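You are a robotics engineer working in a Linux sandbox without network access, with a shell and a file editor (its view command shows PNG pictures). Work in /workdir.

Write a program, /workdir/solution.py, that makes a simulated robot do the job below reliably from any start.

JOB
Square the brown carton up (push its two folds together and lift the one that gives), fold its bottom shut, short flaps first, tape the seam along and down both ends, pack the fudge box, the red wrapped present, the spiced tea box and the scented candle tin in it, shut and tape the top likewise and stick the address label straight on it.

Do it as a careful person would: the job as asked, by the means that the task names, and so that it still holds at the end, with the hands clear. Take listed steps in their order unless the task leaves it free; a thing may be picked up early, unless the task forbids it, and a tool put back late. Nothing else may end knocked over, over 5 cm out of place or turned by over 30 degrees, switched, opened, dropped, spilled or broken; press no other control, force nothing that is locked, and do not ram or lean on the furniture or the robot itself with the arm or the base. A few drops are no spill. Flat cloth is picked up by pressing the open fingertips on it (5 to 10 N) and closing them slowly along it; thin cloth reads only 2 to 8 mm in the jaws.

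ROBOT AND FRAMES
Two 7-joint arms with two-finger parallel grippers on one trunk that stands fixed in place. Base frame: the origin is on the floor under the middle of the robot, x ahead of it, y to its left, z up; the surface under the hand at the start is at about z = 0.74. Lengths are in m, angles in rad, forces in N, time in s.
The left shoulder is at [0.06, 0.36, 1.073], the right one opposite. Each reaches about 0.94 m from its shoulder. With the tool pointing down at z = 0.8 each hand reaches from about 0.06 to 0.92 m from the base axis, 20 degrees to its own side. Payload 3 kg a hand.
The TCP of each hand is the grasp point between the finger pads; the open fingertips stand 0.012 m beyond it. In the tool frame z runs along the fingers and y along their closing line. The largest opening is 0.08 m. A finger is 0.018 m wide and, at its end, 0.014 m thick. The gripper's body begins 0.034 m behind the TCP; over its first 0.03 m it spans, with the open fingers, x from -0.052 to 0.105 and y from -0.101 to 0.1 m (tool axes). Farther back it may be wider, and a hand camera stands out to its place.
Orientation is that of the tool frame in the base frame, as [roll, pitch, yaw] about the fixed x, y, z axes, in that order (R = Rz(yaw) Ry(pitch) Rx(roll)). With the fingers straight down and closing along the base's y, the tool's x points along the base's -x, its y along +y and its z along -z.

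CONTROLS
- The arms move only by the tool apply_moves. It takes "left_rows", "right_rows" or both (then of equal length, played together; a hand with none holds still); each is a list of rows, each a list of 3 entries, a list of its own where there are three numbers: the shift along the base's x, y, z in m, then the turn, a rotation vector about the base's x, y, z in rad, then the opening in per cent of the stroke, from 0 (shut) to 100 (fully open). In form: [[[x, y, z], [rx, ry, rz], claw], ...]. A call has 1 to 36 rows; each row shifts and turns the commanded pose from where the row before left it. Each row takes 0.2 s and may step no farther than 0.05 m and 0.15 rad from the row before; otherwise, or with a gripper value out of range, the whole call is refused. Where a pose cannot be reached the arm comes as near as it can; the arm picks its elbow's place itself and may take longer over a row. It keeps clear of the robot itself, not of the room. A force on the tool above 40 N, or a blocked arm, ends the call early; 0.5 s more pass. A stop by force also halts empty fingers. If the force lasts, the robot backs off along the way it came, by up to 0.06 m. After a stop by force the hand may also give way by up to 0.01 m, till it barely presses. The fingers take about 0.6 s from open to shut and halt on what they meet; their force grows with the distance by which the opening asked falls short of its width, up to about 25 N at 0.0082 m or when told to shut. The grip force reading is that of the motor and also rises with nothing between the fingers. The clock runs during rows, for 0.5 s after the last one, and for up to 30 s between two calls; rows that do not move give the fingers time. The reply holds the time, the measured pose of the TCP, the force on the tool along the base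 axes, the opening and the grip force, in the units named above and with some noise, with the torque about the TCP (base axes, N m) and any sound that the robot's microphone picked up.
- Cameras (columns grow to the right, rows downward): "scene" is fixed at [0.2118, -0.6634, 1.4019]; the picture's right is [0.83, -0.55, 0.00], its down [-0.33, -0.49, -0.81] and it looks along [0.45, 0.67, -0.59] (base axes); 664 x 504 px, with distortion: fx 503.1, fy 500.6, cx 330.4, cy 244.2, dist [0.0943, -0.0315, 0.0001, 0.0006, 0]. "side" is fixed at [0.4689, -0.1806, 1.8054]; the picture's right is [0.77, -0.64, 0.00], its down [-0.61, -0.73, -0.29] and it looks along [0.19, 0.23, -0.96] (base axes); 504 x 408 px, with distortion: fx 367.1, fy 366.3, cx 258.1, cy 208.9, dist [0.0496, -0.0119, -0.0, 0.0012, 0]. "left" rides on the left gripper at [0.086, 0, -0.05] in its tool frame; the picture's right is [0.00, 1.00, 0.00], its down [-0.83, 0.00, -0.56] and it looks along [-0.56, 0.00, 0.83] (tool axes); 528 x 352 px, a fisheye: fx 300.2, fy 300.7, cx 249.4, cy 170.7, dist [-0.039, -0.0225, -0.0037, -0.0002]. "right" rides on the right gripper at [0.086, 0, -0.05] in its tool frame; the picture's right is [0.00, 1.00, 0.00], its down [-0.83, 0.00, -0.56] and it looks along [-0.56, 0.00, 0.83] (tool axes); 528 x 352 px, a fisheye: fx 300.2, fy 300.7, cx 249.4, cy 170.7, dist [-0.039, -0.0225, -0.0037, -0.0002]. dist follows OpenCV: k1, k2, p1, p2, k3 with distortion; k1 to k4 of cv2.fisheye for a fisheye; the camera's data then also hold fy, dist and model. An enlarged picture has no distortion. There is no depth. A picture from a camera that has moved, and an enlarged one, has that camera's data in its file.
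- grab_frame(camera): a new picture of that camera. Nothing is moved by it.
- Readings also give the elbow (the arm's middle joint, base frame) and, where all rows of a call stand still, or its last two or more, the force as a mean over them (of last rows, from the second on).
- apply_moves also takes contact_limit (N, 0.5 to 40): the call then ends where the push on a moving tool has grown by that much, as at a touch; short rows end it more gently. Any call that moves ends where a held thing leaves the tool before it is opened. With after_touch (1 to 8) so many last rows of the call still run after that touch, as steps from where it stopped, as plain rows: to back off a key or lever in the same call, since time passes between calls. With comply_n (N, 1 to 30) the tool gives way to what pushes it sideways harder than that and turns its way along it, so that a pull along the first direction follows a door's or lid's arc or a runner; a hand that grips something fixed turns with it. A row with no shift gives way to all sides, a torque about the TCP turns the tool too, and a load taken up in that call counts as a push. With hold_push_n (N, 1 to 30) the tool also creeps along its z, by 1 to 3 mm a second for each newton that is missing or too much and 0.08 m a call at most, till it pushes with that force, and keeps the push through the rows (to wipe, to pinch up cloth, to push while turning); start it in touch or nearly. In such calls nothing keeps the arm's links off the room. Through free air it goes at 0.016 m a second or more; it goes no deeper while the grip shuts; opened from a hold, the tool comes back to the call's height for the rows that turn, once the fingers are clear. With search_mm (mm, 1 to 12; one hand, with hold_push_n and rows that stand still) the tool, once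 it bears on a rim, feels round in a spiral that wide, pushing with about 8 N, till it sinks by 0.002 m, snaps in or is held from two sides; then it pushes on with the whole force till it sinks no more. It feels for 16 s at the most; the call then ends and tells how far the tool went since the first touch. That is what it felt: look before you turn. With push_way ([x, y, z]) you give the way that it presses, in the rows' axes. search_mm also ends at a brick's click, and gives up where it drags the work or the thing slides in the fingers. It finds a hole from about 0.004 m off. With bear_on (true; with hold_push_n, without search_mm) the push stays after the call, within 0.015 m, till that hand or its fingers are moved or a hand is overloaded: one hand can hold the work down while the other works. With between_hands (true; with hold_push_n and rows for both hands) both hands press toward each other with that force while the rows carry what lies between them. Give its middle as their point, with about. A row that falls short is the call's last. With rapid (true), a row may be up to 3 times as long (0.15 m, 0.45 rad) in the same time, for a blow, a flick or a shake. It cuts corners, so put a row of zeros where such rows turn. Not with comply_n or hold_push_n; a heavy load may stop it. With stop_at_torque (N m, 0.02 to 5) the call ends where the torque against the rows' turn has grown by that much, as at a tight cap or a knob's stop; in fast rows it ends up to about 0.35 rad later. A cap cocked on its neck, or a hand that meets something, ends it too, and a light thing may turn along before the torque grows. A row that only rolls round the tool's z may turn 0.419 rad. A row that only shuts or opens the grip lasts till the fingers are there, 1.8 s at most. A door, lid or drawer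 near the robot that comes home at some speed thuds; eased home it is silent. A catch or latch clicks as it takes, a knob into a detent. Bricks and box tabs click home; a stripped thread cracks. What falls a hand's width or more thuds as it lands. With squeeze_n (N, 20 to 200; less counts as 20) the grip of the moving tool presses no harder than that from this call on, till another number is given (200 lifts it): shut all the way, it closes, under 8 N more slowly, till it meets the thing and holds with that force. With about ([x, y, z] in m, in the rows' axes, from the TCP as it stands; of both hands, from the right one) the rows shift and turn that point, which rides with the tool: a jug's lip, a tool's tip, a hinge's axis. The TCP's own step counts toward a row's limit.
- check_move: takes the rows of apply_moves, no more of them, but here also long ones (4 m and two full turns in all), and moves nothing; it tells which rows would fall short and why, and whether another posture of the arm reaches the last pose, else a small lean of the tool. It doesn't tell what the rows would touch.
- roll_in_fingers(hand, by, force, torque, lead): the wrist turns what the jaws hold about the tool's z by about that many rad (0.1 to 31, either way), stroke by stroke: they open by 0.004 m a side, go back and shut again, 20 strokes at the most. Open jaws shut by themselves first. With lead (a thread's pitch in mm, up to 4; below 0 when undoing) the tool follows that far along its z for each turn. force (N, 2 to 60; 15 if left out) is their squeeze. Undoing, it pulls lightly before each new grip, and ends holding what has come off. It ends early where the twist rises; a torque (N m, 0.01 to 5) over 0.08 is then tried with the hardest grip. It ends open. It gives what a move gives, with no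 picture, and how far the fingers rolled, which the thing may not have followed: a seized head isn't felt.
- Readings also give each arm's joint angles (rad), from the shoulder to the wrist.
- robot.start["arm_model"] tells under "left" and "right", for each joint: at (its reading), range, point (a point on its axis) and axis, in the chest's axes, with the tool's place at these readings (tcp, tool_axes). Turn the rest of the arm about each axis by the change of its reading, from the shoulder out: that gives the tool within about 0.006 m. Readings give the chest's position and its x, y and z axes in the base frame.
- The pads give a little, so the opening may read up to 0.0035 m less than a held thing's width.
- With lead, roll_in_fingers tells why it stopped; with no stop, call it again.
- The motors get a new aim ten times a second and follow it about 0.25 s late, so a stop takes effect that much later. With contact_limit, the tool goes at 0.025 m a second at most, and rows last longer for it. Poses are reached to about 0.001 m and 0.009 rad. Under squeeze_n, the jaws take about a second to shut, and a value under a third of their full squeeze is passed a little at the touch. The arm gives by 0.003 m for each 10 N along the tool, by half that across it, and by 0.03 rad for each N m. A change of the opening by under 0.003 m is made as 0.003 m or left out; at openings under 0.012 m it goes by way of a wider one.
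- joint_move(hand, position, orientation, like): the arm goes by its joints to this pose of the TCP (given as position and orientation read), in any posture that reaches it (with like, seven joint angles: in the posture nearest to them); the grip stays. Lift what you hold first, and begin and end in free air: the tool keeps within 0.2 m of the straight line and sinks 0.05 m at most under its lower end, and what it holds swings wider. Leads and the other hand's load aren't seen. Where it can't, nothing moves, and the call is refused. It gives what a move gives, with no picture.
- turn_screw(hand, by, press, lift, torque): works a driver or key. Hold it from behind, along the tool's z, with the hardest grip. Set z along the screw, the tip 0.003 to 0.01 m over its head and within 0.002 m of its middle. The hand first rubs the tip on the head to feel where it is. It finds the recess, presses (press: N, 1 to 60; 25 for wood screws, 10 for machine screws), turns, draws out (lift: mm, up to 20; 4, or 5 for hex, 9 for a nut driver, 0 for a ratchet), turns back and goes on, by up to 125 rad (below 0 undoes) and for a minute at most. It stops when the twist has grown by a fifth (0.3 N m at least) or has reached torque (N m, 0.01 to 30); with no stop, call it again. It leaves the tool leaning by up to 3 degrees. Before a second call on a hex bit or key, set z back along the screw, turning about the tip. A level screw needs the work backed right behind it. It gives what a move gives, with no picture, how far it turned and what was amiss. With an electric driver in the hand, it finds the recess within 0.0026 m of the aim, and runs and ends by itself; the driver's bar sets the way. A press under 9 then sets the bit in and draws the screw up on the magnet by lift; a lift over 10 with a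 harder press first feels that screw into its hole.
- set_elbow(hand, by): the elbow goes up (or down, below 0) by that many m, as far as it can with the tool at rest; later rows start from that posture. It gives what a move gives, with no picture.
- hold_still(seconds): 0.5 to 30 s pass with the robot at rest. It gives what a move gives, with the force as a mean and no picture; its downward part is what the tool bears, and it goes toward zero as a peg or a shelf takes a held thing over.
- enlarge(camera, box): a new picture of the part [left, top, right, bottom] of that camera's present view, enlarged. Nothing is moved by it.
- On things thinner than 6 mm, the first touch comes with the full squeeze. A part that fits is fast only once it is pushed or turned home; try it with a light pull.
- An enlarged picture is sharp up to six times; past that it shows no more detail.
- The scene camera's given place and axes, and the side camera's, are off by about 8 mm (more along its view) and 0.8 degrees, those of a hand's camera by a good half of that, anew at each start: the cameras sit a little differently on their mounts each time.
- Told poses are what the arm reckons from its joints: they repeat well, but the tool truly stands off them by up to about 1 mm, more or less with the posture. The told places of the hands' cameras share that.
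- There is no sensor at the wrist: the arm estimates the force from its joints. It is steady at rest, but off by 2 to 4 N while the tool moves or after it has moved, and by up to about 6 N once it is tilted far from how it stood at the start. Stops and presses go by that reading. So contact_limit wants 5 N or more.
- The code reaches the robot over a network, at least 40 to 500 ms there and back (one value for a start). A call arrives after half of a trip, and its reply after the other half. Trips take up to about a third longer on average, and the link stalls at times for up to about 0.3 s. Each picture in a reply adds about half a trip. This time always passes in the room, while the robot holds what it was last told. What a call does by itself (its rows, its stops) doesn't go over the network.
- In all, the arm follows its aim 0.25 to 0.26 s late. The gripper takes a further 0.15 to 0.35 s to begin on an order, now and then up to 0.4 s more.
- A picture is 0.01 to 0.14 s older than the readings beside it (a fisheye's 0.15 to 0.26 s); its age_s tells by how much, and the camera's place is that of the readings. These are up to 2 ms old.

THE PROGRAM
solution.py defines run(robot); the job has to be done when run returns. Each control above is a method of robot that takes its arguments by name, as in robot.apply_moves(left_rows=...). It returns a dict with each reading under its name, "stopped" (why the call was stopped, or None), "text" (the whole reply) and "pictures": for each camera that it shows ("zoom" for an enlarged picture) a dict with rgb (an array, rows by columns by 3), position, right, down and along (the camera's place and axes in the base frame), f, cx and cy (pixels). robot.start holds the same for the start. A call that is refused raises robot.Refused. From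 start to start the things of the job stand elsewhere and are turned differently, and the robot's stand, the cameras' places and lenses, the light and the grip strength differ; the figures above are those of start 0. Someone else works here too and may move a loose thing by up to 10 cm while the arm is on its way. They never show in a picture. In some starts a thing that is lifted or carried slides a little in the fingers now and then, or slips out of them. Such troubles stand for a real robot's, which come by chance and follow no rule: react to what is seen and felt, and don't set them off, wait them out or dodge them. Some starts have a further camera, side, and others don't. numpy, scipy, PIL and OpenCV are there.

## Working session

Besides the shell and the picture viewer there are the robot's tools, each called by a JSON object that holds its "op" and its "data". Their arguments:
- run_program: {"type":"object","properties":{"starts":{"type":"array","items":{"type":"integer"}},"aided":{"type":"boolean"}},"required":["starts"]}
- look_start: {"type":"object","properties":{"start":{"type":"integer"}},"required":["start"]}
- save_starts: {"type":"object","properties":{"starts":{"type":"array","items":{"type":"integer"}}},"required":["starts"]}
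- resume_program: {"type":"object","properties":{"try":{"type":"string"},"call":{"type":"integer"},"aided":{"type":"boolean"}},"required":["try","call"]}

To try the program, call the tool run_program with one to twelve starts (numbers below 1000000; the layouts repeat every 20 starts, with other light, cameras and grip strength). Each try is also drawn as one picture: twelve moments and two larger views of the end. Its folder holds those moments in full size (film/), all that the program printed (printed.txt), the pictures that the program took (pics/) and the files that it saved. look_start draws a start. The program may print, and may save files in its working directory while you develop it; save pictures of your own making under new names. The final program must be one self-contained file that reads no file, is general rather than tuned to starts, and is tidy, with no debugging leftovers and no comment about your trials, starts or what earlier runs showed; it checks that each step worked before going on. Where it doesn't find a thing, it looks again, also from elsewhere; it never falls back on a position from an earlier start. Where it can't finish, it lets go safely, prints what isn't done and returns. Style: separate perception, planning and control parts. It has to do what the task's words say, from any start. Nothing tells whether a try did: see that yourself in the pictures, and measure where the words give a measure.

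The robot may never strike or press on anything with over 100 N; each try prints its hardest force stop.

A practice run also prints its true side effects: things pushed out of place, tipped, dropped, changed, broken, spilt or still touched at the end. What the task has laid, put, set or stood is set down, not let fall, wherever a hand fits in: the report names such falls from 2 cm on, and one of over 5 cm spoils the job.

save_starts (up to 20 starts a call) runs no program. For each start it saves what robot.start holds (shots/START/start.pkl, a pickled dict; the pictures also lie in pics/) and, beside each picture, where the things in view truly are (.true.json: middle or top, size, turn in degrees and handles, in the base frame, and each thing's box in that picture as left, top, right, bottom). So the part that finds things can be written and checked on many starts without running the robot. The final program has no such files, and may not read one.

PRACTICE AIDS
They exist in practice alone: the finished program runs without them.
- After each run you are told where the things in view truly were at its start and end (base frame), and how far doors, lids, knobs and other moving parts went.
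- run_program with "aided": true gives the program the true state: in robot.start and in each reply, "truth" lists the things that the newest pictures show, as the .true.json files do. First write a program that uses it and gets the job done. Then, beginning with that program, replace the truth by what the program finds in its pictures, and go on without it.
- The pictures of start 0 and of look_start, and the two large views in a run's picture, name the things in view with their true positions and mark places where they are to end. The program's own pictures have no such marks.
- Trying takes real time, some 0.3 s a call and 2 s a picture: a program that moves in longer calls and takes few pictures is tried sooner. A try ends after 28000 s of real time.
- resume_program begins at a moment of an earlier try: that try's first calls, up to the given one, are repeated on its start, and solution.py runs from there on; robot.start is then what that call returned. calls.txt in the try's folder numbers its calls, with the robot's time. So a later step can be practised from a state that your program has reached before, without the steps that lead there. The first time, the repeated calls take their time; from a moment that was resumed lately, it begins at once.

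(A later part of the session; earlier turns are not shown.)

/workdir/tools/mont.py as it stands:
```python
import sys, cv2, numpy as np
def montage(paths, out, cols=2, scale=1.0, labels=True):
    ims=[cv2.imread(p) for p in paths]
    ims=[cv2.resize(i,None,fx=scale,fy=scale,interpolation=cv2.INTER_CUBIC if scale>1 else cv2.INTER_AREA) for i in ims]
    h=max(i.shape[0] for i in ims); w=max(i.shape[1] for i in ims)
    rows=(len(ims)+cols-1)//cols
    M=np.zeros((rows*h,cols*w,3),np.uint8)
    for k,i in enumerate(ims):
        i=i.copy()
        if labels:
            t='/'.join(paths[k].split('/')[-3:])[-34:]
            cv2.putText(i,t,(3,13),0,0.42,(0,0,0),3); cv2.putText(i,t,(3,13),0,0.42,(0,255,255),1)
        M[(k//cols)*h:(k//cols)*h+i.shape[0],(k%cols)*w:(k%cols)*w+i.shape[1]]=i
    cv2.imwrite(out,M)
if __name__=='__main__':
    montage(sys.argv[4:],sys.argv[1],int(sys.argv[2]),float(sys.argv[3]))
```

View /workdir/view/a.png

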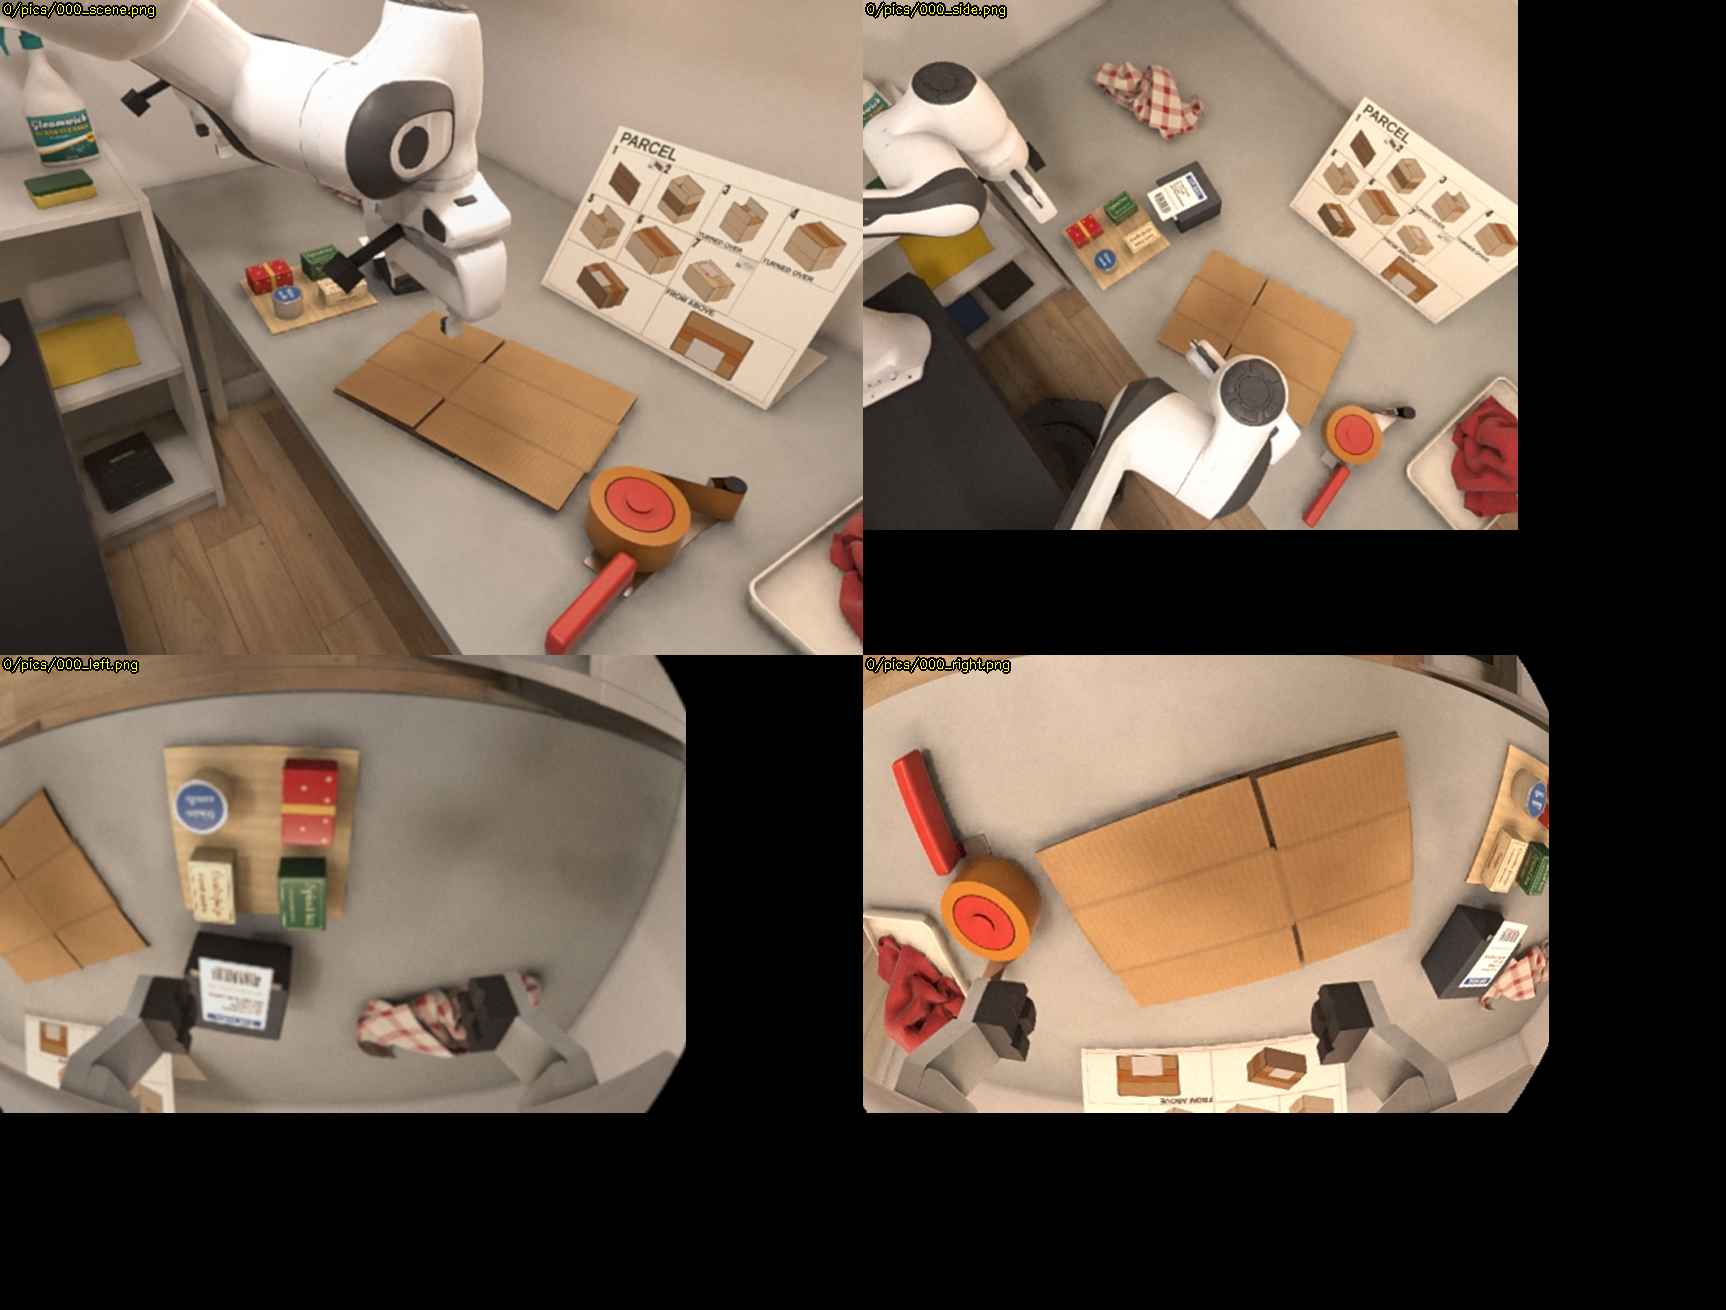

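View /workdir/view/b.png

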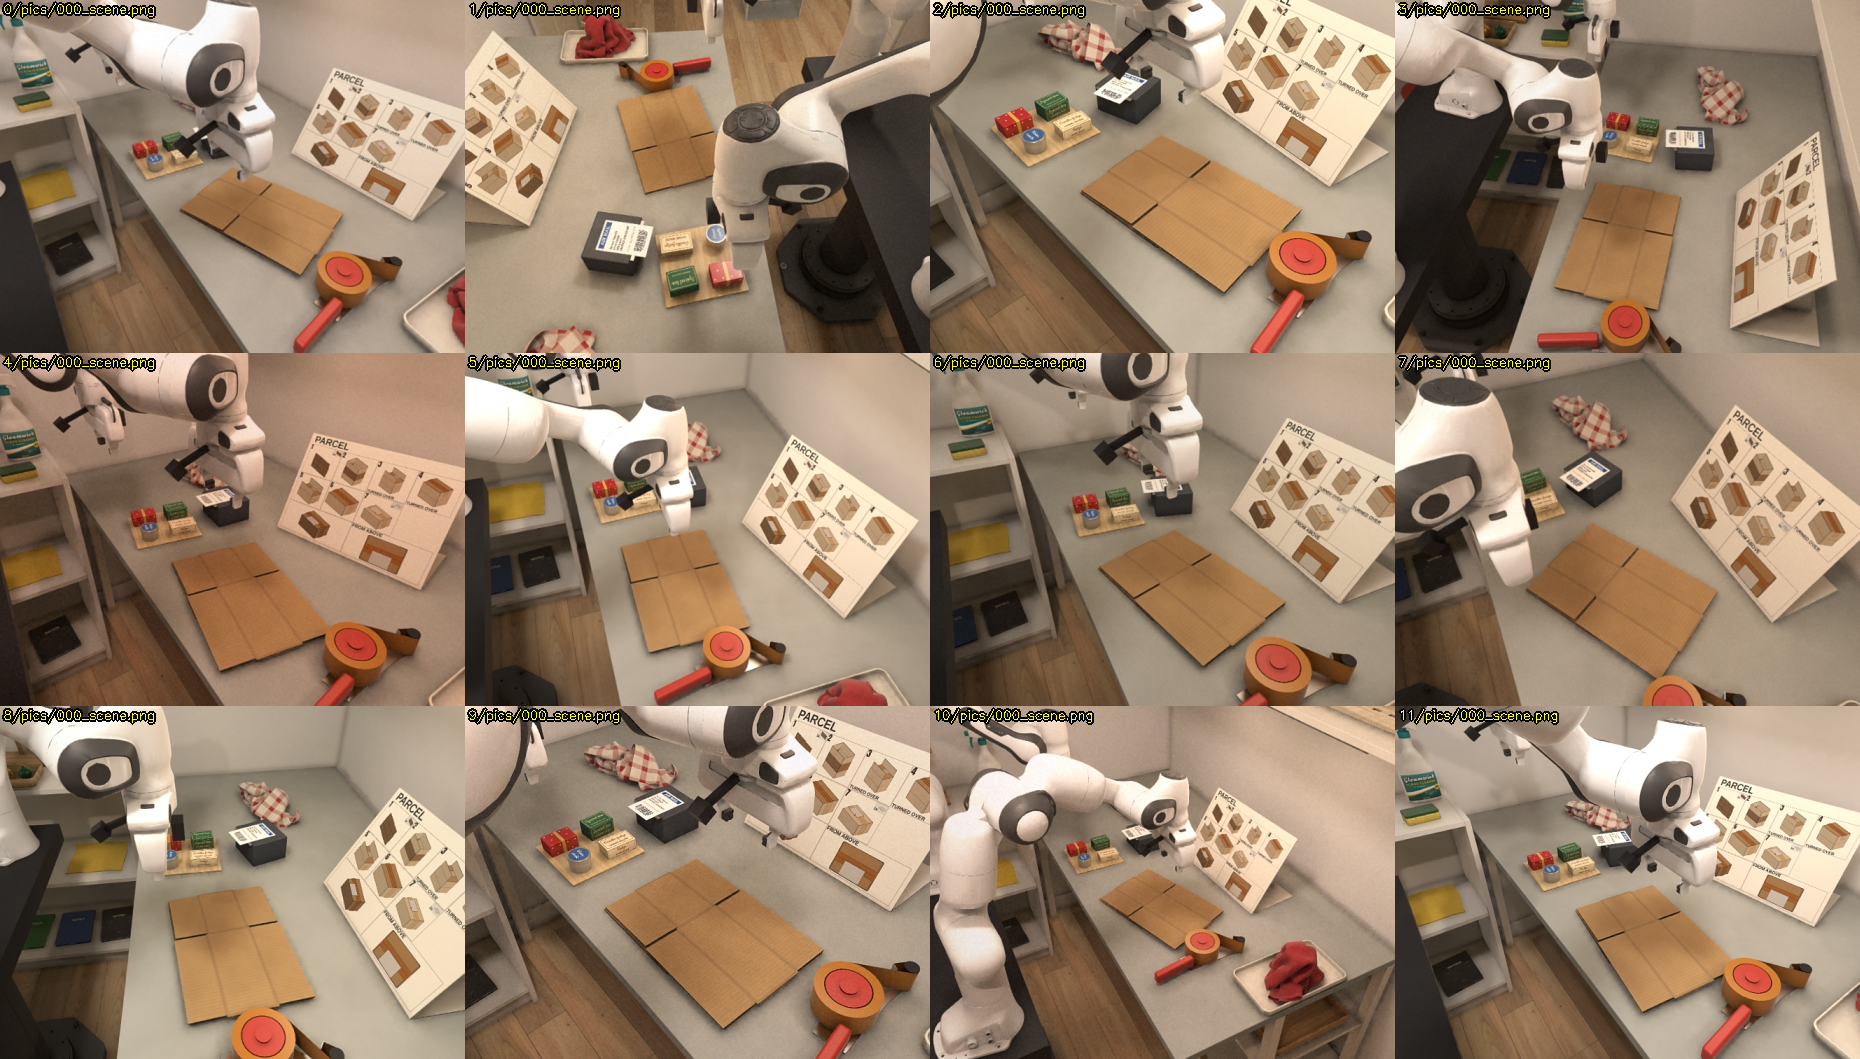

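```bash
cd /workdir; cat > solution.py <<'EOF'
import numpy as np, json
def run(robot):
    print(json.dumps(robot.start.get('truth'),indent=0)[:100])
    r=robot.enlarge(camera='scene',box=[410,90,664,320])
    print(r['text']); print({k:v for k,v in r['pictures']['zoom'].items() if k!='rgb'})
    r=robot.enlarge(camera='scene',box=[430,100,560,200])
    r=robot.enlarge(camera='scene',box=[530,130,664,240])
    r=robot.enlarge(camera='scene',box=[415,160,585,300])
    r=robot.enlarge(camera='scene',box=[410,350,590,504])
    r=robot.enlarge(camera='scene',box=[250,230,500,400])
    r=robot.enlarge(camera='right',box=[0,60,160,260])
    r=robot.enlarge(camera='left',box=[120,190,250,310])
    r=robot.enlarge(camera='side',box=[330,290,450,408])
    for t in r.get('truth',[]): print(t)
EOF
```

```text
(no output)
```

{"op": "run_program", "data": {"starts": [0], "aided": true}}

```text
start 0: the program ran to its end; ended at 6 s after 9 calls; force stops 0; side effects: none; picture: runs/002_start0/film.png
truly, at the start (base frame, m): brown carton middle [0.653, -0.055, 0.742], turned -70.0 degrees; fudge box middle [0.62, 0.207, 0.761], turned -6.0 degrees; brown carton inside top [0.611, -0.07, 0.818], turned -70.0 degrees; red wrapped present middle [0.528, 0.307, 0.763], turned -4.0 degrees; spiced tea box middle [0.628, 0.299, 0.765], turned -1.0 degrees; scented candle tin middle [0.522, 0.213, 0.764], turned -94.0 degrees; address label middle [0.736, 0.219, 0.815], turned -101.0 degrees; brown carton back bottom flap middle [0.622, -0.226, 0.751], turned to 0.0 degrees (shut 90.0, open 0.0); brown carton front bottom flap middle [0.57, -0.086, 0.742], turned to 0.0 degrees (shut 90.0, open 0.0); brown carton right bottom flap middle [0.638, -0.258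, 0.744], turned to -0.0 degrees (shut 90.0, open 0.0); brown carton left bottom flap middle [0.561, -0.052, 0.748], turned to 0.0 degrees (shut 90.0, open 0.0); plywood mat middle [0.575, 0.256, 0.743], turned -94.0 degrees; brown carton back wall middle [0.705, -0.195, 0.751], turned to 178.0 degrees (shut 90.0, open 0.0); brown carton right wall middle [0.718, -0.228, 0.744], turned to 2.0 degrees (shut 90.0, open 0.0); brown carton left wall middle [0.641, -0.022, 0.748], turned to 2.0 degrees (shut 90.0, open 0.0); red tape gun middle [0.648, -0.417, 0.769], turned 10.0 degrees
truly, at the end (base frame, m): brown carton middle [0.653, -0.055, 0.742], turned -70.0 degrees; fudge box middle [0.62, 0.207, 0.761], turned -6.0 degrees; brown carton inside top [0.611, -0.07, 0.818], turned -70.0 degrees; red wrapped present middle [0.528, 0.307, 0.763], turned -4.0 degrees; spiced tea box middle [0.628, 0.299, 0.765], turned -1.0 degrees; scented candle tin middle [0.522, 0.213, 0.764], turned -94.0 degrees; address label middle [0.736, 0.219, 0.815], turned -101.0 degrees; brown carton back bottom flap middle [0.622, -0.226, 0.751], turned to 0.0 degrees (shut 90.0, open 0.0); brown carton front bottom flap middle [0.57, -0.086, 0.742], turned to 0.0 degrees (shut 90.0, open 0.0); brown carton right bottom flap middle [0.638, -0.258, 0.744], turned to -0.0 degrees (shut 90.0, open 0.0); brown carton left bottom flap middle [0.561, -0.052, 0.748], turned to 0.0 degrees (shut 90.0, open 0.0); plywood mat middle [0.575, 0.256, 0.743], turned -94.0 degrees; brown carton back wall middle [0.705, -0.195, 0.751], turned to 178.0 degrees (shut 90.0, open 0.0); brown carton right wall middle [0.718, -0.228, 0.744], turned to 2.0 degrees (shut 90.0, open 0.0); brown carton left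 wall middle [0.641, -0.022, 0.748], turned to 2.0 degrees (shut 90.0, open 0.0); red tape gun middle [0.648, -0.417, 0.769], turned 10.0 degrees
truly, parts that move: brown carton back bottom flap turns from 90 (shut) to 0 (open) degrees: 0 at the start, 0 to 0 on the way, 0 at the end; brown carton front bottom flap turns from 90 (shut) to 0 (open) degrees: 0 at the start, 0 to 0 on the way, 0 at the end; brown carton right bottom flap turns from 90 (shut) to 0 (open) degrees: -0 at the start, -0 to -0 on the way, -0 at the end; brown carton left bottom flap turns from 90 (shut) to 0 (open) degrees: 0 at the start, 0 to 0 on the way, 0 at the end; brown carton back wall turns from 90 (shut) to 0 (open) degrees: 178 at the start, 178 to 178 on the way, 178 at the end; brown carton right wall turns from 90 (shut) to 0 (open) degrees: 2 at the start, 2 to 2 on the way, 2 at the end; brown carton left wall turns from 90 (shut) to 0 (open) degrees: 2 at the start, 2 to 2 on the way, 2 at the end
76]}
{'name': 'brown carton inside', 'top': [0.611, -0.07, 0.818], 'size': [0.208, 0.138], 'yaw': -70.0}
{'name': 'red wrapped present', 'centre': [0.528, 0.307, 0.763], 'size': [0.07, 0.046, 0.034], 'yaw': -4.0, 'tilt': 0, 'foot_top_z': [0.746, 0.78]}
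{'name': 'spiced tea box', 'centre': [0.628, 0.299, 0.765], 'size': [0.066, 0.046, 0.038], 'yaw': -1.0, 'tilt': 0, 'foot_top_z': [0.746, 0.784]}
{'name': 'scented candle tin', 'centre': [0.522, 0.213, 0.764], 'size': [0.052, 0.052, 0.037], 'yaw': -94.0, 'tilt': 0, 'foot_top_z': [0.746, 0.783]}
{'name': 'address label', 'centre': [0.736, 0.219, 0.815], 'size': [0.076, 0.114, 0.0], 'yaw': -101.0, 'tilt': 0, 'foot_top_z': [0.814, 0.816]}
{'name': 'brown carton back bottom flap', 'centre': [0.622, -0.226, 0.751], 'handles': [[0.607, -0.27, 0.751]], 'moves': 'turns', 'axis': [0.35, -0.94, 0.0], 'pivot': [0.658, -0.213, 0.751], 'now': 0.0, 'shut_open': [90.0, 0.0]}
{'name': 'brown carton front bottom flap', 'centre': [0.57, -0.086, 0.742], 'handles': [[0.529, -0.063, 0.742]], 'moves': 'turns', 'axis': [-0.35, 0.94, 0.0], 'pivot': [0.605, -0.073, 0.742], 'now': 0.0, 'shut_open': [90.0, 0.0]}
{'name': 'brown carton right bottom flap', 'centre': [0.638, -0.258, 0.744], 'handles': [[0.602, -0.246, 0.744]], 'moves': 'turns', 'axis': [-0.35, 0.94, -0.03], 'pivot': [0.674, -0.245, 0.744], 'now': -0.0, 'shut_open': [90.0, 0.0]}
{'name': 'brown carton left bottom flap', 'centre': [0.561, -0.052, 0.748], 'handles': [[0.541, -0.085, 0.749]], 'moves': 'turns', 'axis': [0.35, -0.94, 0.03], 'pivot': [0.597, -0.038, 0.748], 'now': 0.0, 'shut_open': [90.0, 0.0]}
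{'name': 'plywood mat', 'centre': [0.575, 0.256, 0.743], 'size': [0.18, 0.19, 0.006], 'yaw': -94.0, 'tilt': 0, 'foot_top_z': [0.74, 0.746]}
{'name': 'brown carton back wall', 'centre': [0.705, -0.195, 0.751], 'moves': 'turns', 'axis': [-0.94, -0.35, 0.0], 'pivot': [0.744, -0.298, 0.749], 'now': 178.0, 'shut_open': [90.0, 0.0]}
{'name': 'brown carton right wall', 'centre': [0.718, -0.228, 0.744], 'moves': 'turns', 'axis': [-0.94, -0.35, 0.0], 'pivot': [0.691, -0.158, 0.743], 'now': 2.0, 'shut_open': [90.0, 0.0]}
{'name': 'brown carton left wall', 'centre': [0.641, -0.022, 0.748], 'moves': 'turns', 'axis': [-0.94, -0.35, 0.0], 'pivot': [0.667, -0.092, 0.749], 'now': 2.0, 'shut_open': [90.0, 0.0]}
{'name': 'red tape gun', 'centre': [0.648, -0.417, 0.769], 'size': [0.307, 0.125, 0.058], 'yaw': 10.0, 'tilt': 0, 'foot_top_z': [0.74, 0.798], 'handles': [[0.559, -0.451, 0.769]]}
```

```bash
cd /workdir; ls -R runs/002_start0 | head -60; head -c 2500 runs/002_start0/printed.txt; cat runs/002_start0/calls.txt
```

```text
runs/002_start0:
calls.txt
film
film.png
pics
printed.txt
solution.py

runs/002_start0/film:
00_0s.png
01_0s.png
02_0s.png
03_5s.png
04_5s.png
05_5s.png
06_5s.png
07_5s.png
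08_5s.png
09_6s.png
10_6s.png
11_6s.png

runs/002_start0/pics:
000_left.json
000_left.png
000_right.json
000_right.png
000_scene.json
000_scene.png
000_side.json
000_side.png
001_zoom.json
001_zoom.png
002_zoom.json
002_zoom.png
003_zoom.json
003_zoom.png
004_zoom.json
004_zoom.png
005_zoom.json
005_zoom.png
006_zoom.json
006_zoom.png
007_zoom.json
007_zoom.png
008_zoom.json
008_zoom.png
009_zoom.json
009_zoom.png
[
{
"name": "brown carton",
"centre": [
0.653,
-0.055,
0.742
],
"size": [
0.22,
0.101,
0.004
],
"yaw
2.20 times; it has an f, cx and cy of its own
{'position': array([ 0.2118, -0.6634,  1.4019]), 'right': array([ 0.8326, -0.5539,  0.    ]), 'down': array([-0.3259, -0.4899, -0.8086]), 'along': array([ 0.4478,  0.6732, -0.5884]), 'f': 1107.6, 'cx': -82.8, 'cy': 337.3, 'age_s': 0.126}
{'name': 'brown carton', 'centre': [0.653, -0.055, 0.742], 'size': [0.22, 0.101, 0.004], 'yaw': -70.0, 'tilt': 0, 'foot_top_z': [0.74, 0.743]}
{'name': 'fudge box', 'centre': [0.62, 0.207, 0.761], 'size': [0.075, 0.044, 0.03], 'yaw': -6.0, 'tilt': 0, 'foot_top_z': [0.746, 0.776]}
{'name': 'brown carton inside', 'top': [0.611, -0.07, 0.818], 'size': [0.208, 0.138], 'yaw': -70.0}
{'name': 'red wrapped present', 'centre': [0.528, 0.307, 0.763], 'size': [0.07, 0.046, 0.034], 'yaw': -4.0, 'tilt': 0, 'foot_top_z': [0.746, 0.78]}
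{'name': 'spiced tea box', 'centre': [0.628, 0.299, 0.765], 'size': [0.066, 0.046, 0.038], 'yaw': -1.0, 'tilt': 0, 'foot_top_z': [0.746, 0.784]}
{'name': 'scented candle tin', 'centre': [0.522, 0.213, 0.764], 'size': [0.052, 0.052, 0.037], 'yaw': -94.0, 'tilt': 0, 'foot_top_z': [0.746, 0.783]}
{'name': 'address label', 'centre': [0.736, 0.219, 0.815], 'size': [0.076, 0.114, 0.0], 'yaw': -101.0, 'tilt': 0, 'foot_top_z': [0.814, 0.816]}
{'name': 'brown carton back bottom flap', 'centre': [0.622, -0.226, 0.751], 'handles': [[0.607, -0.27, 0.751]], 'moves': 'turns', 'axis': [0.35, -0.94, 0.0], 'pivot': [0.658, -0.213, 0.751], 'now': 0.0, 'shut_open': [90.0, 0.0]}
{'name': 'brown carton front bottom flap', 'centre': [0.57, -0.086, 0.742], 'handles': [[0.529, -0.063, 0.742]], 'moves': 'turns', 'axis': [-0.35, 0.94, 0.0], 'pivot': [0.605, -0.073, 0.742], 'now': 0.0, 'shut_open': [90.0, 0.0]}
{'name': 'brown carton right bottom flap', 'centre': [0.638, -0.258, 0.744], 'handles': [[0.602, -0.246, 0.744]], 'moves': 'turns', 'axis': [-0.35, 0.94, -0.03], 'pivot': [0.674, -0.245, 0.744], 'now': -0.0, 'shut_open': [90.0, 0.0]}
{'name': 'brown carton left bottom flap', 'centre': [0.561, -0.052, 0.748], 'handles': [[0.541, -0.085, 0.749]], 'moves': 'turns', 'axis': [0.35, -0.94, 0.03], 'pivot': [0.597, -0.038, 0.748], 'now': 0.0, 'shut_open': [90.0, 0.0]}
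{'name': 'plywood mat', 'centre': [0.575, 0.256, 0.743], 'size': [0.18, 0.19, 0.006], 'yaw': -94.0, 'tilt': 0, 'foot_top_z': [0.74, 0.746]}
{'name': 'brown carton back wall', 'centre': [0.705, -0.195, 0.751], 'moves': 'turn1 0.2 s enlarge
2 0.9 s enlarge
3 1.5 s enlarge
4 2.1 s enlarge
5 2.7 s enlarge
6 3.4 s enlarge
7 4.0 s enlarge
8 4.5 s enlarge
9 5.1 s enlarge
```

```bash
cd /workdir; python3 tools/mont.py view/a.png 3 1.0 runs/002_start0/pics/00{1,2,3,4,5,6,7,8,9}_zoom.png
```

```text
(no output)
```

View /workdir/view/a.png

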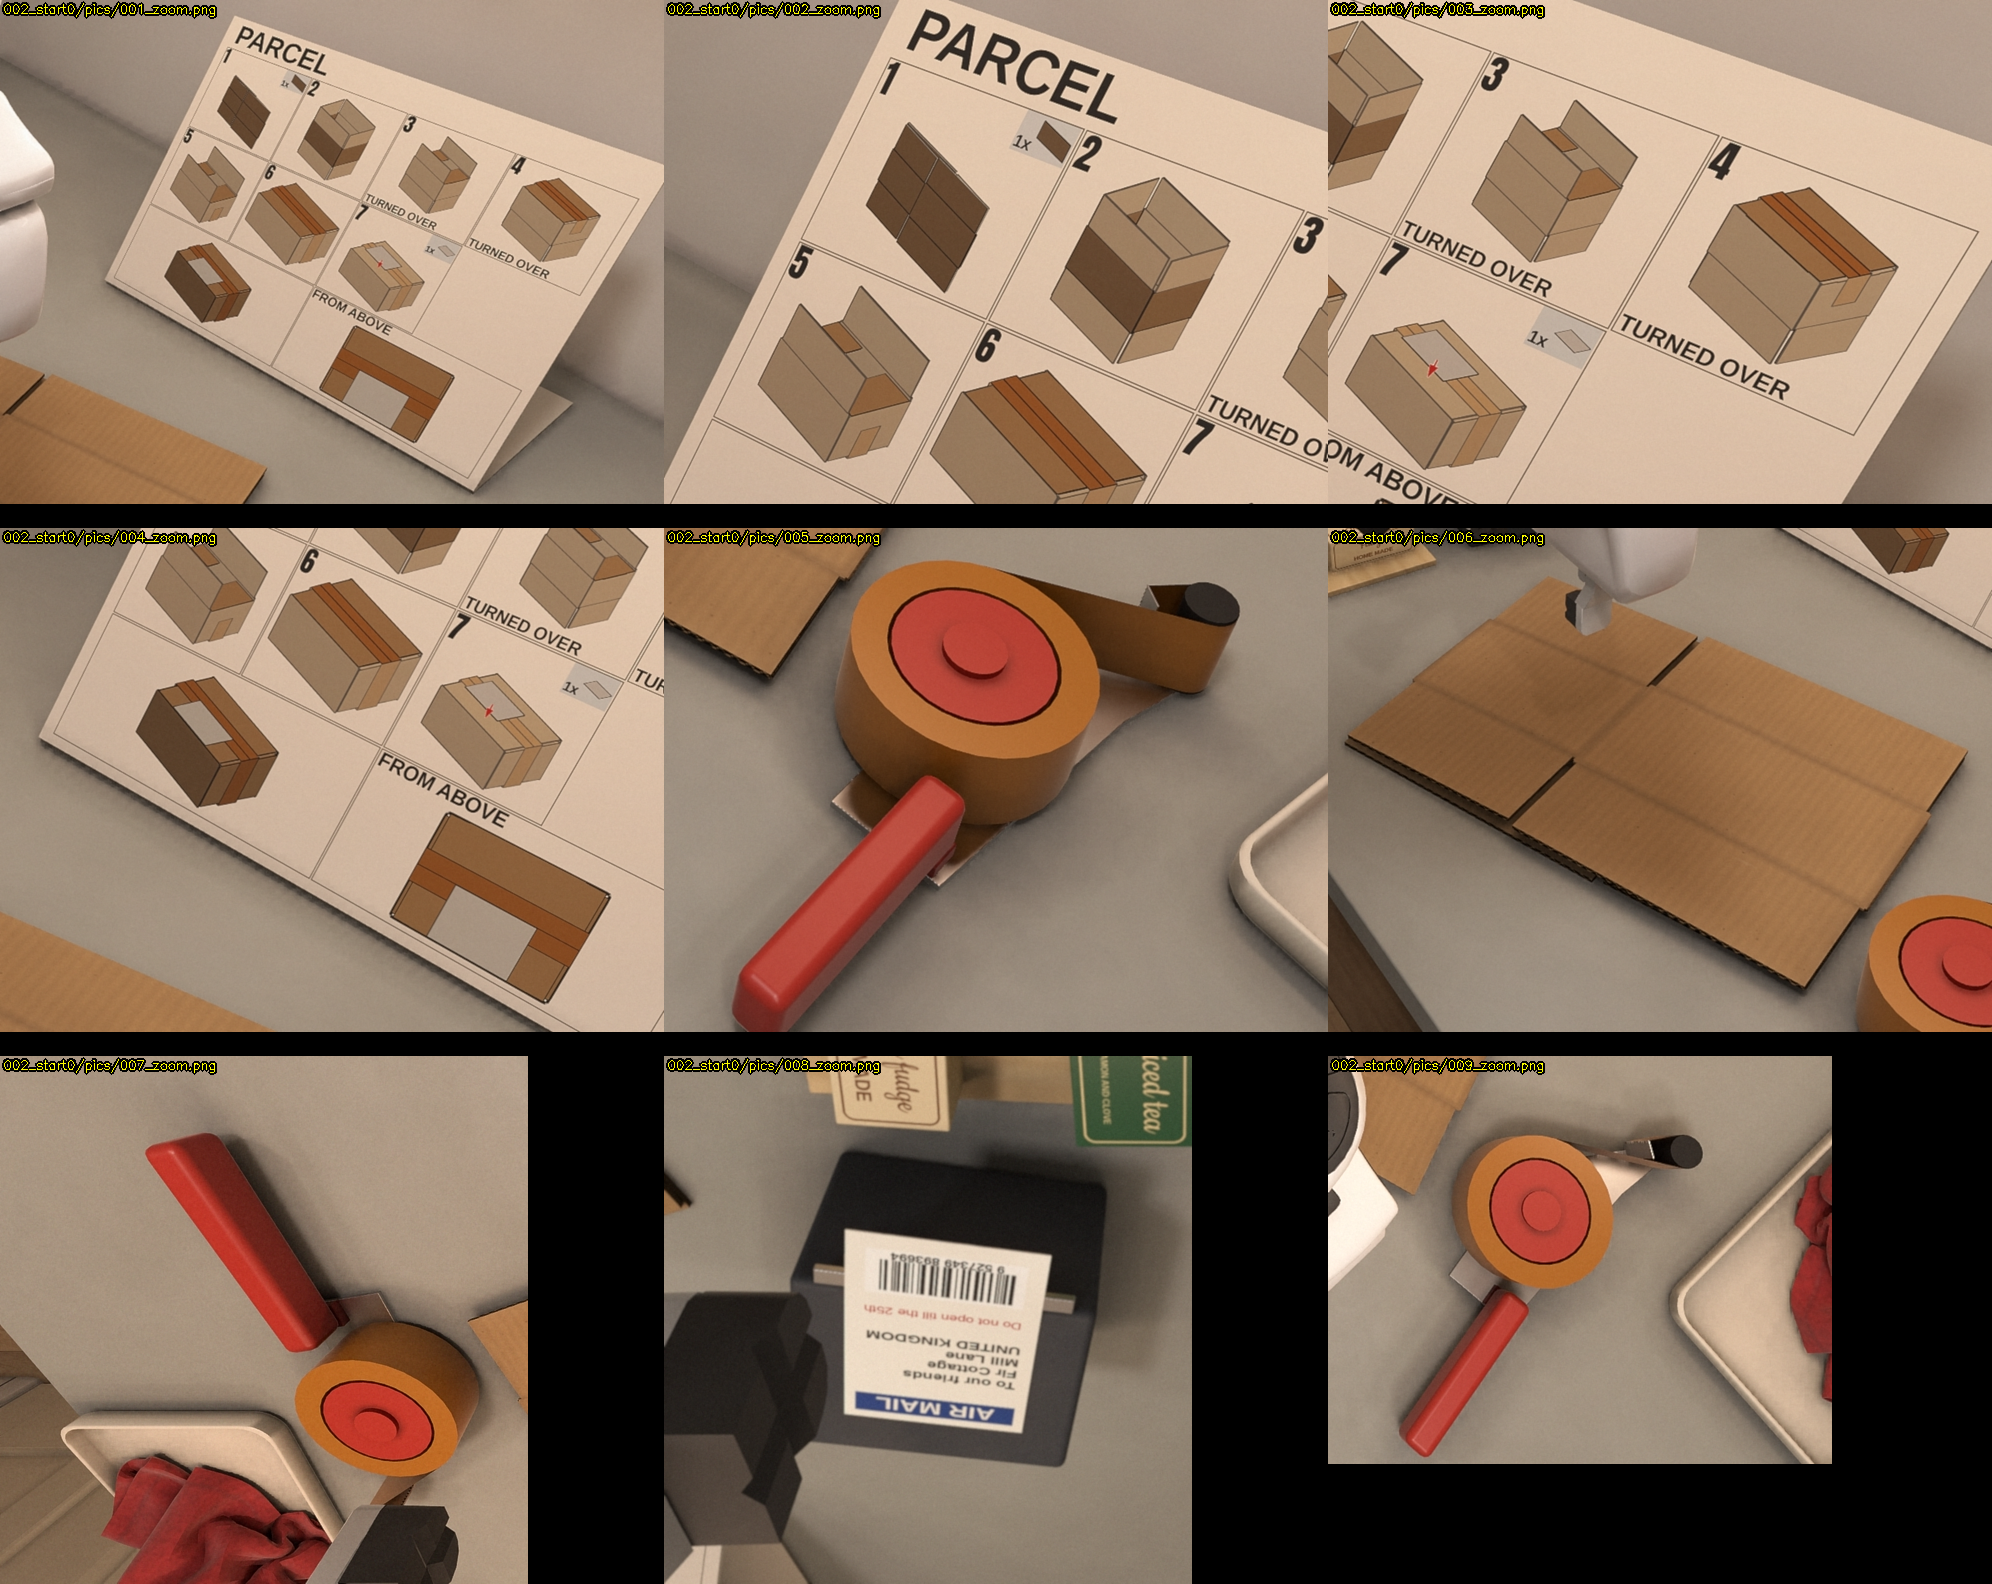

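View /workdir/runs/002_start0/film.png

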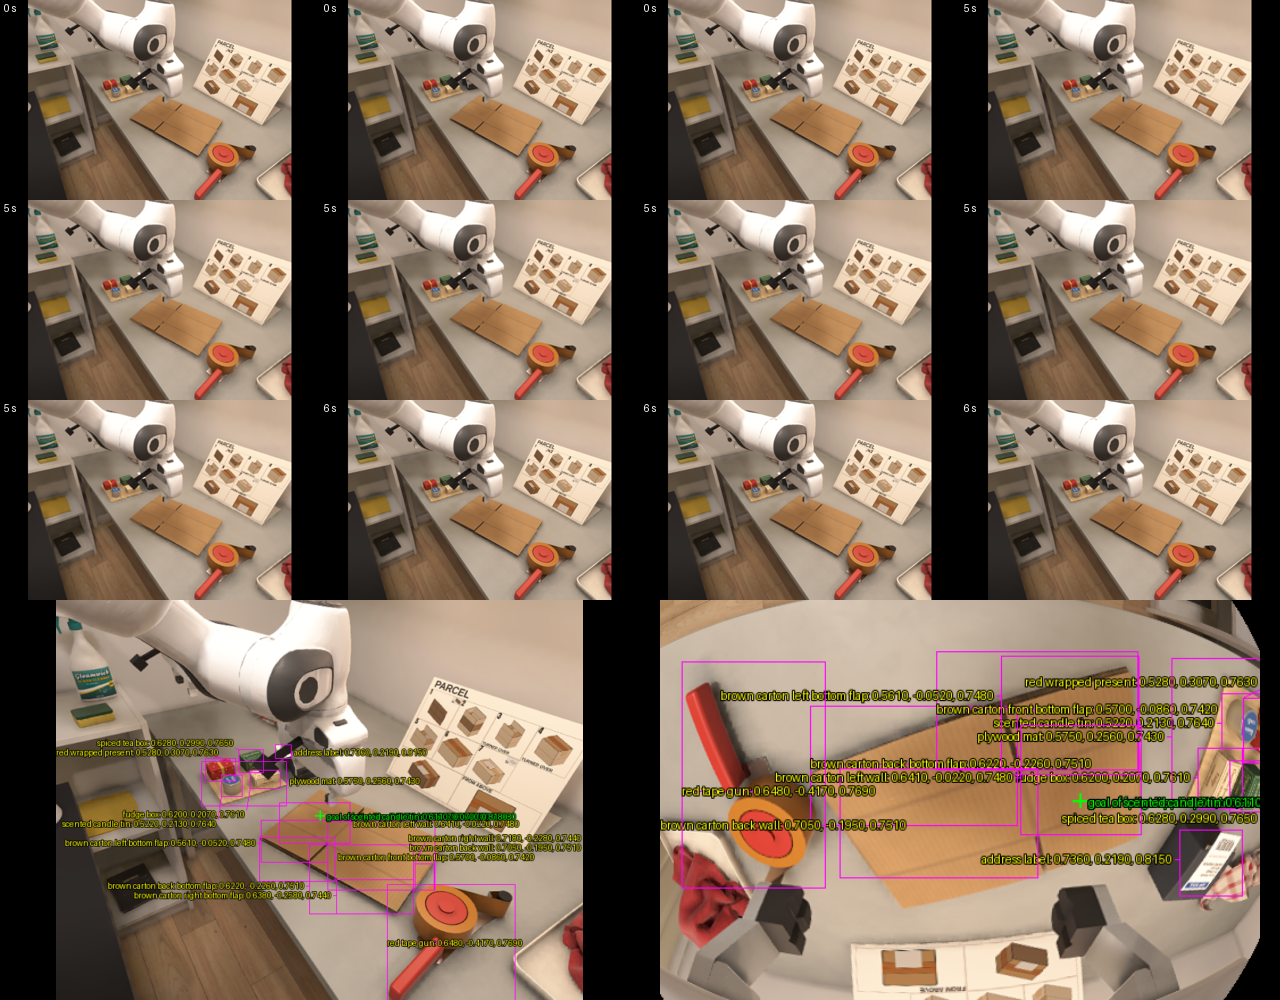

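```bash
cd /workdir; mkdir -p dev; cat > dev/lib0.py <<'EOF'
import time, json, pickle
import numpy as np, cv2
from scipy.spatial.transform import Rotation as Rot
np.set_printoptions(precision=4, suppress=True, linewidth=170)
X, Y, Z = np.eye(3)
def unit(v):
    v = np.asarray(v, float); return v / np.linalg.norm(v)
def rot(axis, deg):
    return Rot.from_rotvec(unit(axis) * np.radians(deg)).as_matrix()
def tool(z, x):
    z = unit(z); x = unit(np.asarray(x, float) - np.dot(x, z) * z)
    return np.column_stack([x, np.cross(z, x), z])
DOWN = tool(-Z, -X)

class Bot:
    def __init__(s, robot):
        s.r = robot; s.last = robot.start; s.p = {}; s.R = {}; s.g = {}
        for h in ('left', 'right'):
            s.sync(h); s.g[h] = min(100, robot.start[h + '_opening'] / 0.08 * 100)
        s.n = 0
    def meas(s, h):
        return np.array(s.last[h + '_position'], float), Rot.from_euler('xyz', s.last[h + '_orientation']).as_matrix()
    def sync(s, h):
        s.p[h], s.R[h] = s.meas(h)
    def take(s, r):
        s.last = {**s.last, **r}; s.n += 1; return r
    def rows(s, h, way, counts):
        p, R, g = s.p[h], s.R[h], s.g[h]; out = []
        for (p1, R1, g1), n in zip(way, counts):
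            dp = (p1 - p) / n; dr = Rot.from_matrix(R1 @ R.T).as_rotvec() / n
            for k in range(n): out.append([dp.tolist(), dr.tolist(), float(g1)])
            p, R, g = p1, R1, g1
        return out, (p, R, g)
    def fill(s, h, way):
        p, R, g = s.p[h], s.R[h], s.g[h]; out = []
        for w in way:
            w = tuple(w) + (None,) * (3 - len(w))
            p = p if w[0] is None else np.asarray(w[0], float); R = R if w[1] is None else w[1]; g = g if w[2] is None else w[2]
            out.append((p, R, g))
        return out
    def go(s, left=None, right=None, step=0.04, turn=0.13, hold=0, quiet=False, **kw):
        ways = {h: s.fill(h, w if isinstance(w, list) else [w]) for h, w in (('left', left), ('right', right)) if w is not None}
        m = max(len(w) for w in ways.values())
        for h in ways: ways[h] += [ways[h][-1]] * (m - len(ways[h]))
        counts = [1] * m
        for h, w in ways.items():
            p, R = s.p[h], s.R[h]
            for i, (p1, R1, _) in enumerate(w):
                counts[i] = max(counts[i], int(np.ceil(np.linalg.norm(p1 - p) / step - 1e-6)), int(np.ceil(Rot.from_matrix(R1 @ R.T).magnitude() / turn - 1e-6)))
                p, R = p1, R1
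        rows = {}; ends = {}
        for h, w in ways.items():
            rows[h], ends[h] = s.rows(h, w, counts)
            rows[h] += [[[0, 0, 0], [0, 0, 0], float(ends[h][2])]] * hold
        N = sum(counts) + hold
        for i in range(0, N, 36):
            r = s.take(s.r.apply_moves(**{h + '_rows': rows[h][i:i + 36] for h in rows}, **kw))
            if r['stopped']:
                for h in rows: s.sync(h); s.g[h] = ends[h][2]
                if not quiet: print('  STOP', s.n, r['stopped'])
                return r
        for h in rows: s.p[h], s.R[h], s.g[h] = ends[h]
        return r
    def st(s, tag='', hands=('left', 'right')):
        L = s.last; o = '[%d t=%.1f] %s' % (s.n, L['time'], tag)
        for h in hands:
            p, R = s.meas(h)
            o += '\n    %s p%s err%s rerr%.3f F%s T%s o%.4f gf%.1f' % (h[0], p, np.round((p - s.p[h]) * 1000, 1), Rot.from_matrix(R @ s.R[h].T).magnitude(), np.array(L[h + '_force']), np.array(L[h + '_torque']), L[h + '_opening'], L[h + '_grip_force'])
        print(o)
    def pic(s, cam):
        r = s.take(s.r.grab_frame(camera=cam)); return r
    def zoom(s, cam, box):
        return s.take(s.r.enlarge(camera=cam, box=[int(b) for b in box]))
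    def truth(s):
        return {t['name']: t for t in s.last.get('truth', [])}

def project(cam, P):
    P = np.atleast_2d(P) - np.asarray(cam['position'])
    x, y, z = P @ np.asarray(cam['right']), P @ np.asarray(cam['down']), P @ np.asarray(cam['along'])
    fx = cam['f']; fy = cam.get('fy', fx); model = cam.get('model')
    if model == 'fisheye':
        r = np.hypot(x, y) + 1e-12; t = np.arctan2(r, z); k = cam['dist']
        d = t * (1 + k[0] * t**2 + k[1] * t**4 + k[2] * t**6 + k[3] * t**8); u, v = x / r * d, y / r * d
    else:
        u, v = x / z, y / z
        if model:
            k1, k2, p1, p2, k3 = cam['dist']; r2 = u * u + v * v; f = 1 + k1 * r2 + k2 * r2**2 + k3 * r2**3
            u, v = u * f + 2 * p1 * u * v + p2 * (r2 + 2 * u * u), v * f + p1 * (r2 + 2 * v * v) + 2 * p2 * u * v
    return np.stack([fx * u + cam['cx'], fy * v + cam['cy']], -1)
EOF
cat > dev/e1.py <<'EOF'
def run(robot):
    b = Bot(robot)
    t0=time.time()
    r = b.go(right=([0.62,-0.42,0.95], DOWN), left=([0.62,0.2,0.95], DOWN))
    print(time.time()-t0, r.keys(), r['text'], r['pictures'].keys())
    b.st()
    t0=time.time(); r=b.pic('right'); print(time.time()-t0, r.keys(), r['text'])
    b.pic('left')
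    b.go(right=([0.79,-0.40,0.86], DOWN))
    b.st(); b.pic('right'); b.zoom('right',[120,20,380,200])
    r=robot.check_move(right_rows=[[[0.3,0,0],[0,0,0],100]]); print(r)
    b.go(right=([0.75,-0.25,0.86], rot(X,-50)@rot(Z,-90)@DOWN))
    b.st(); b.pic('right'); b.zoom('right',[120,20,380,200])
    print(b.last['right_joint angles'])
    b.pic('scene')
    print([m for m in dir(robot) if not m.startswith('_')])
EOF
cat > tools/mk.sh <<'EOF'
#!/bin/bash
cd /workdir; cat "$@" > solution.py; python3 -m py_compile solution.py
EOF
chmod +x tools/mk.sh; tools/mk.sh dev/lib0.py dev/e1.py
```

```text
(no output)
```

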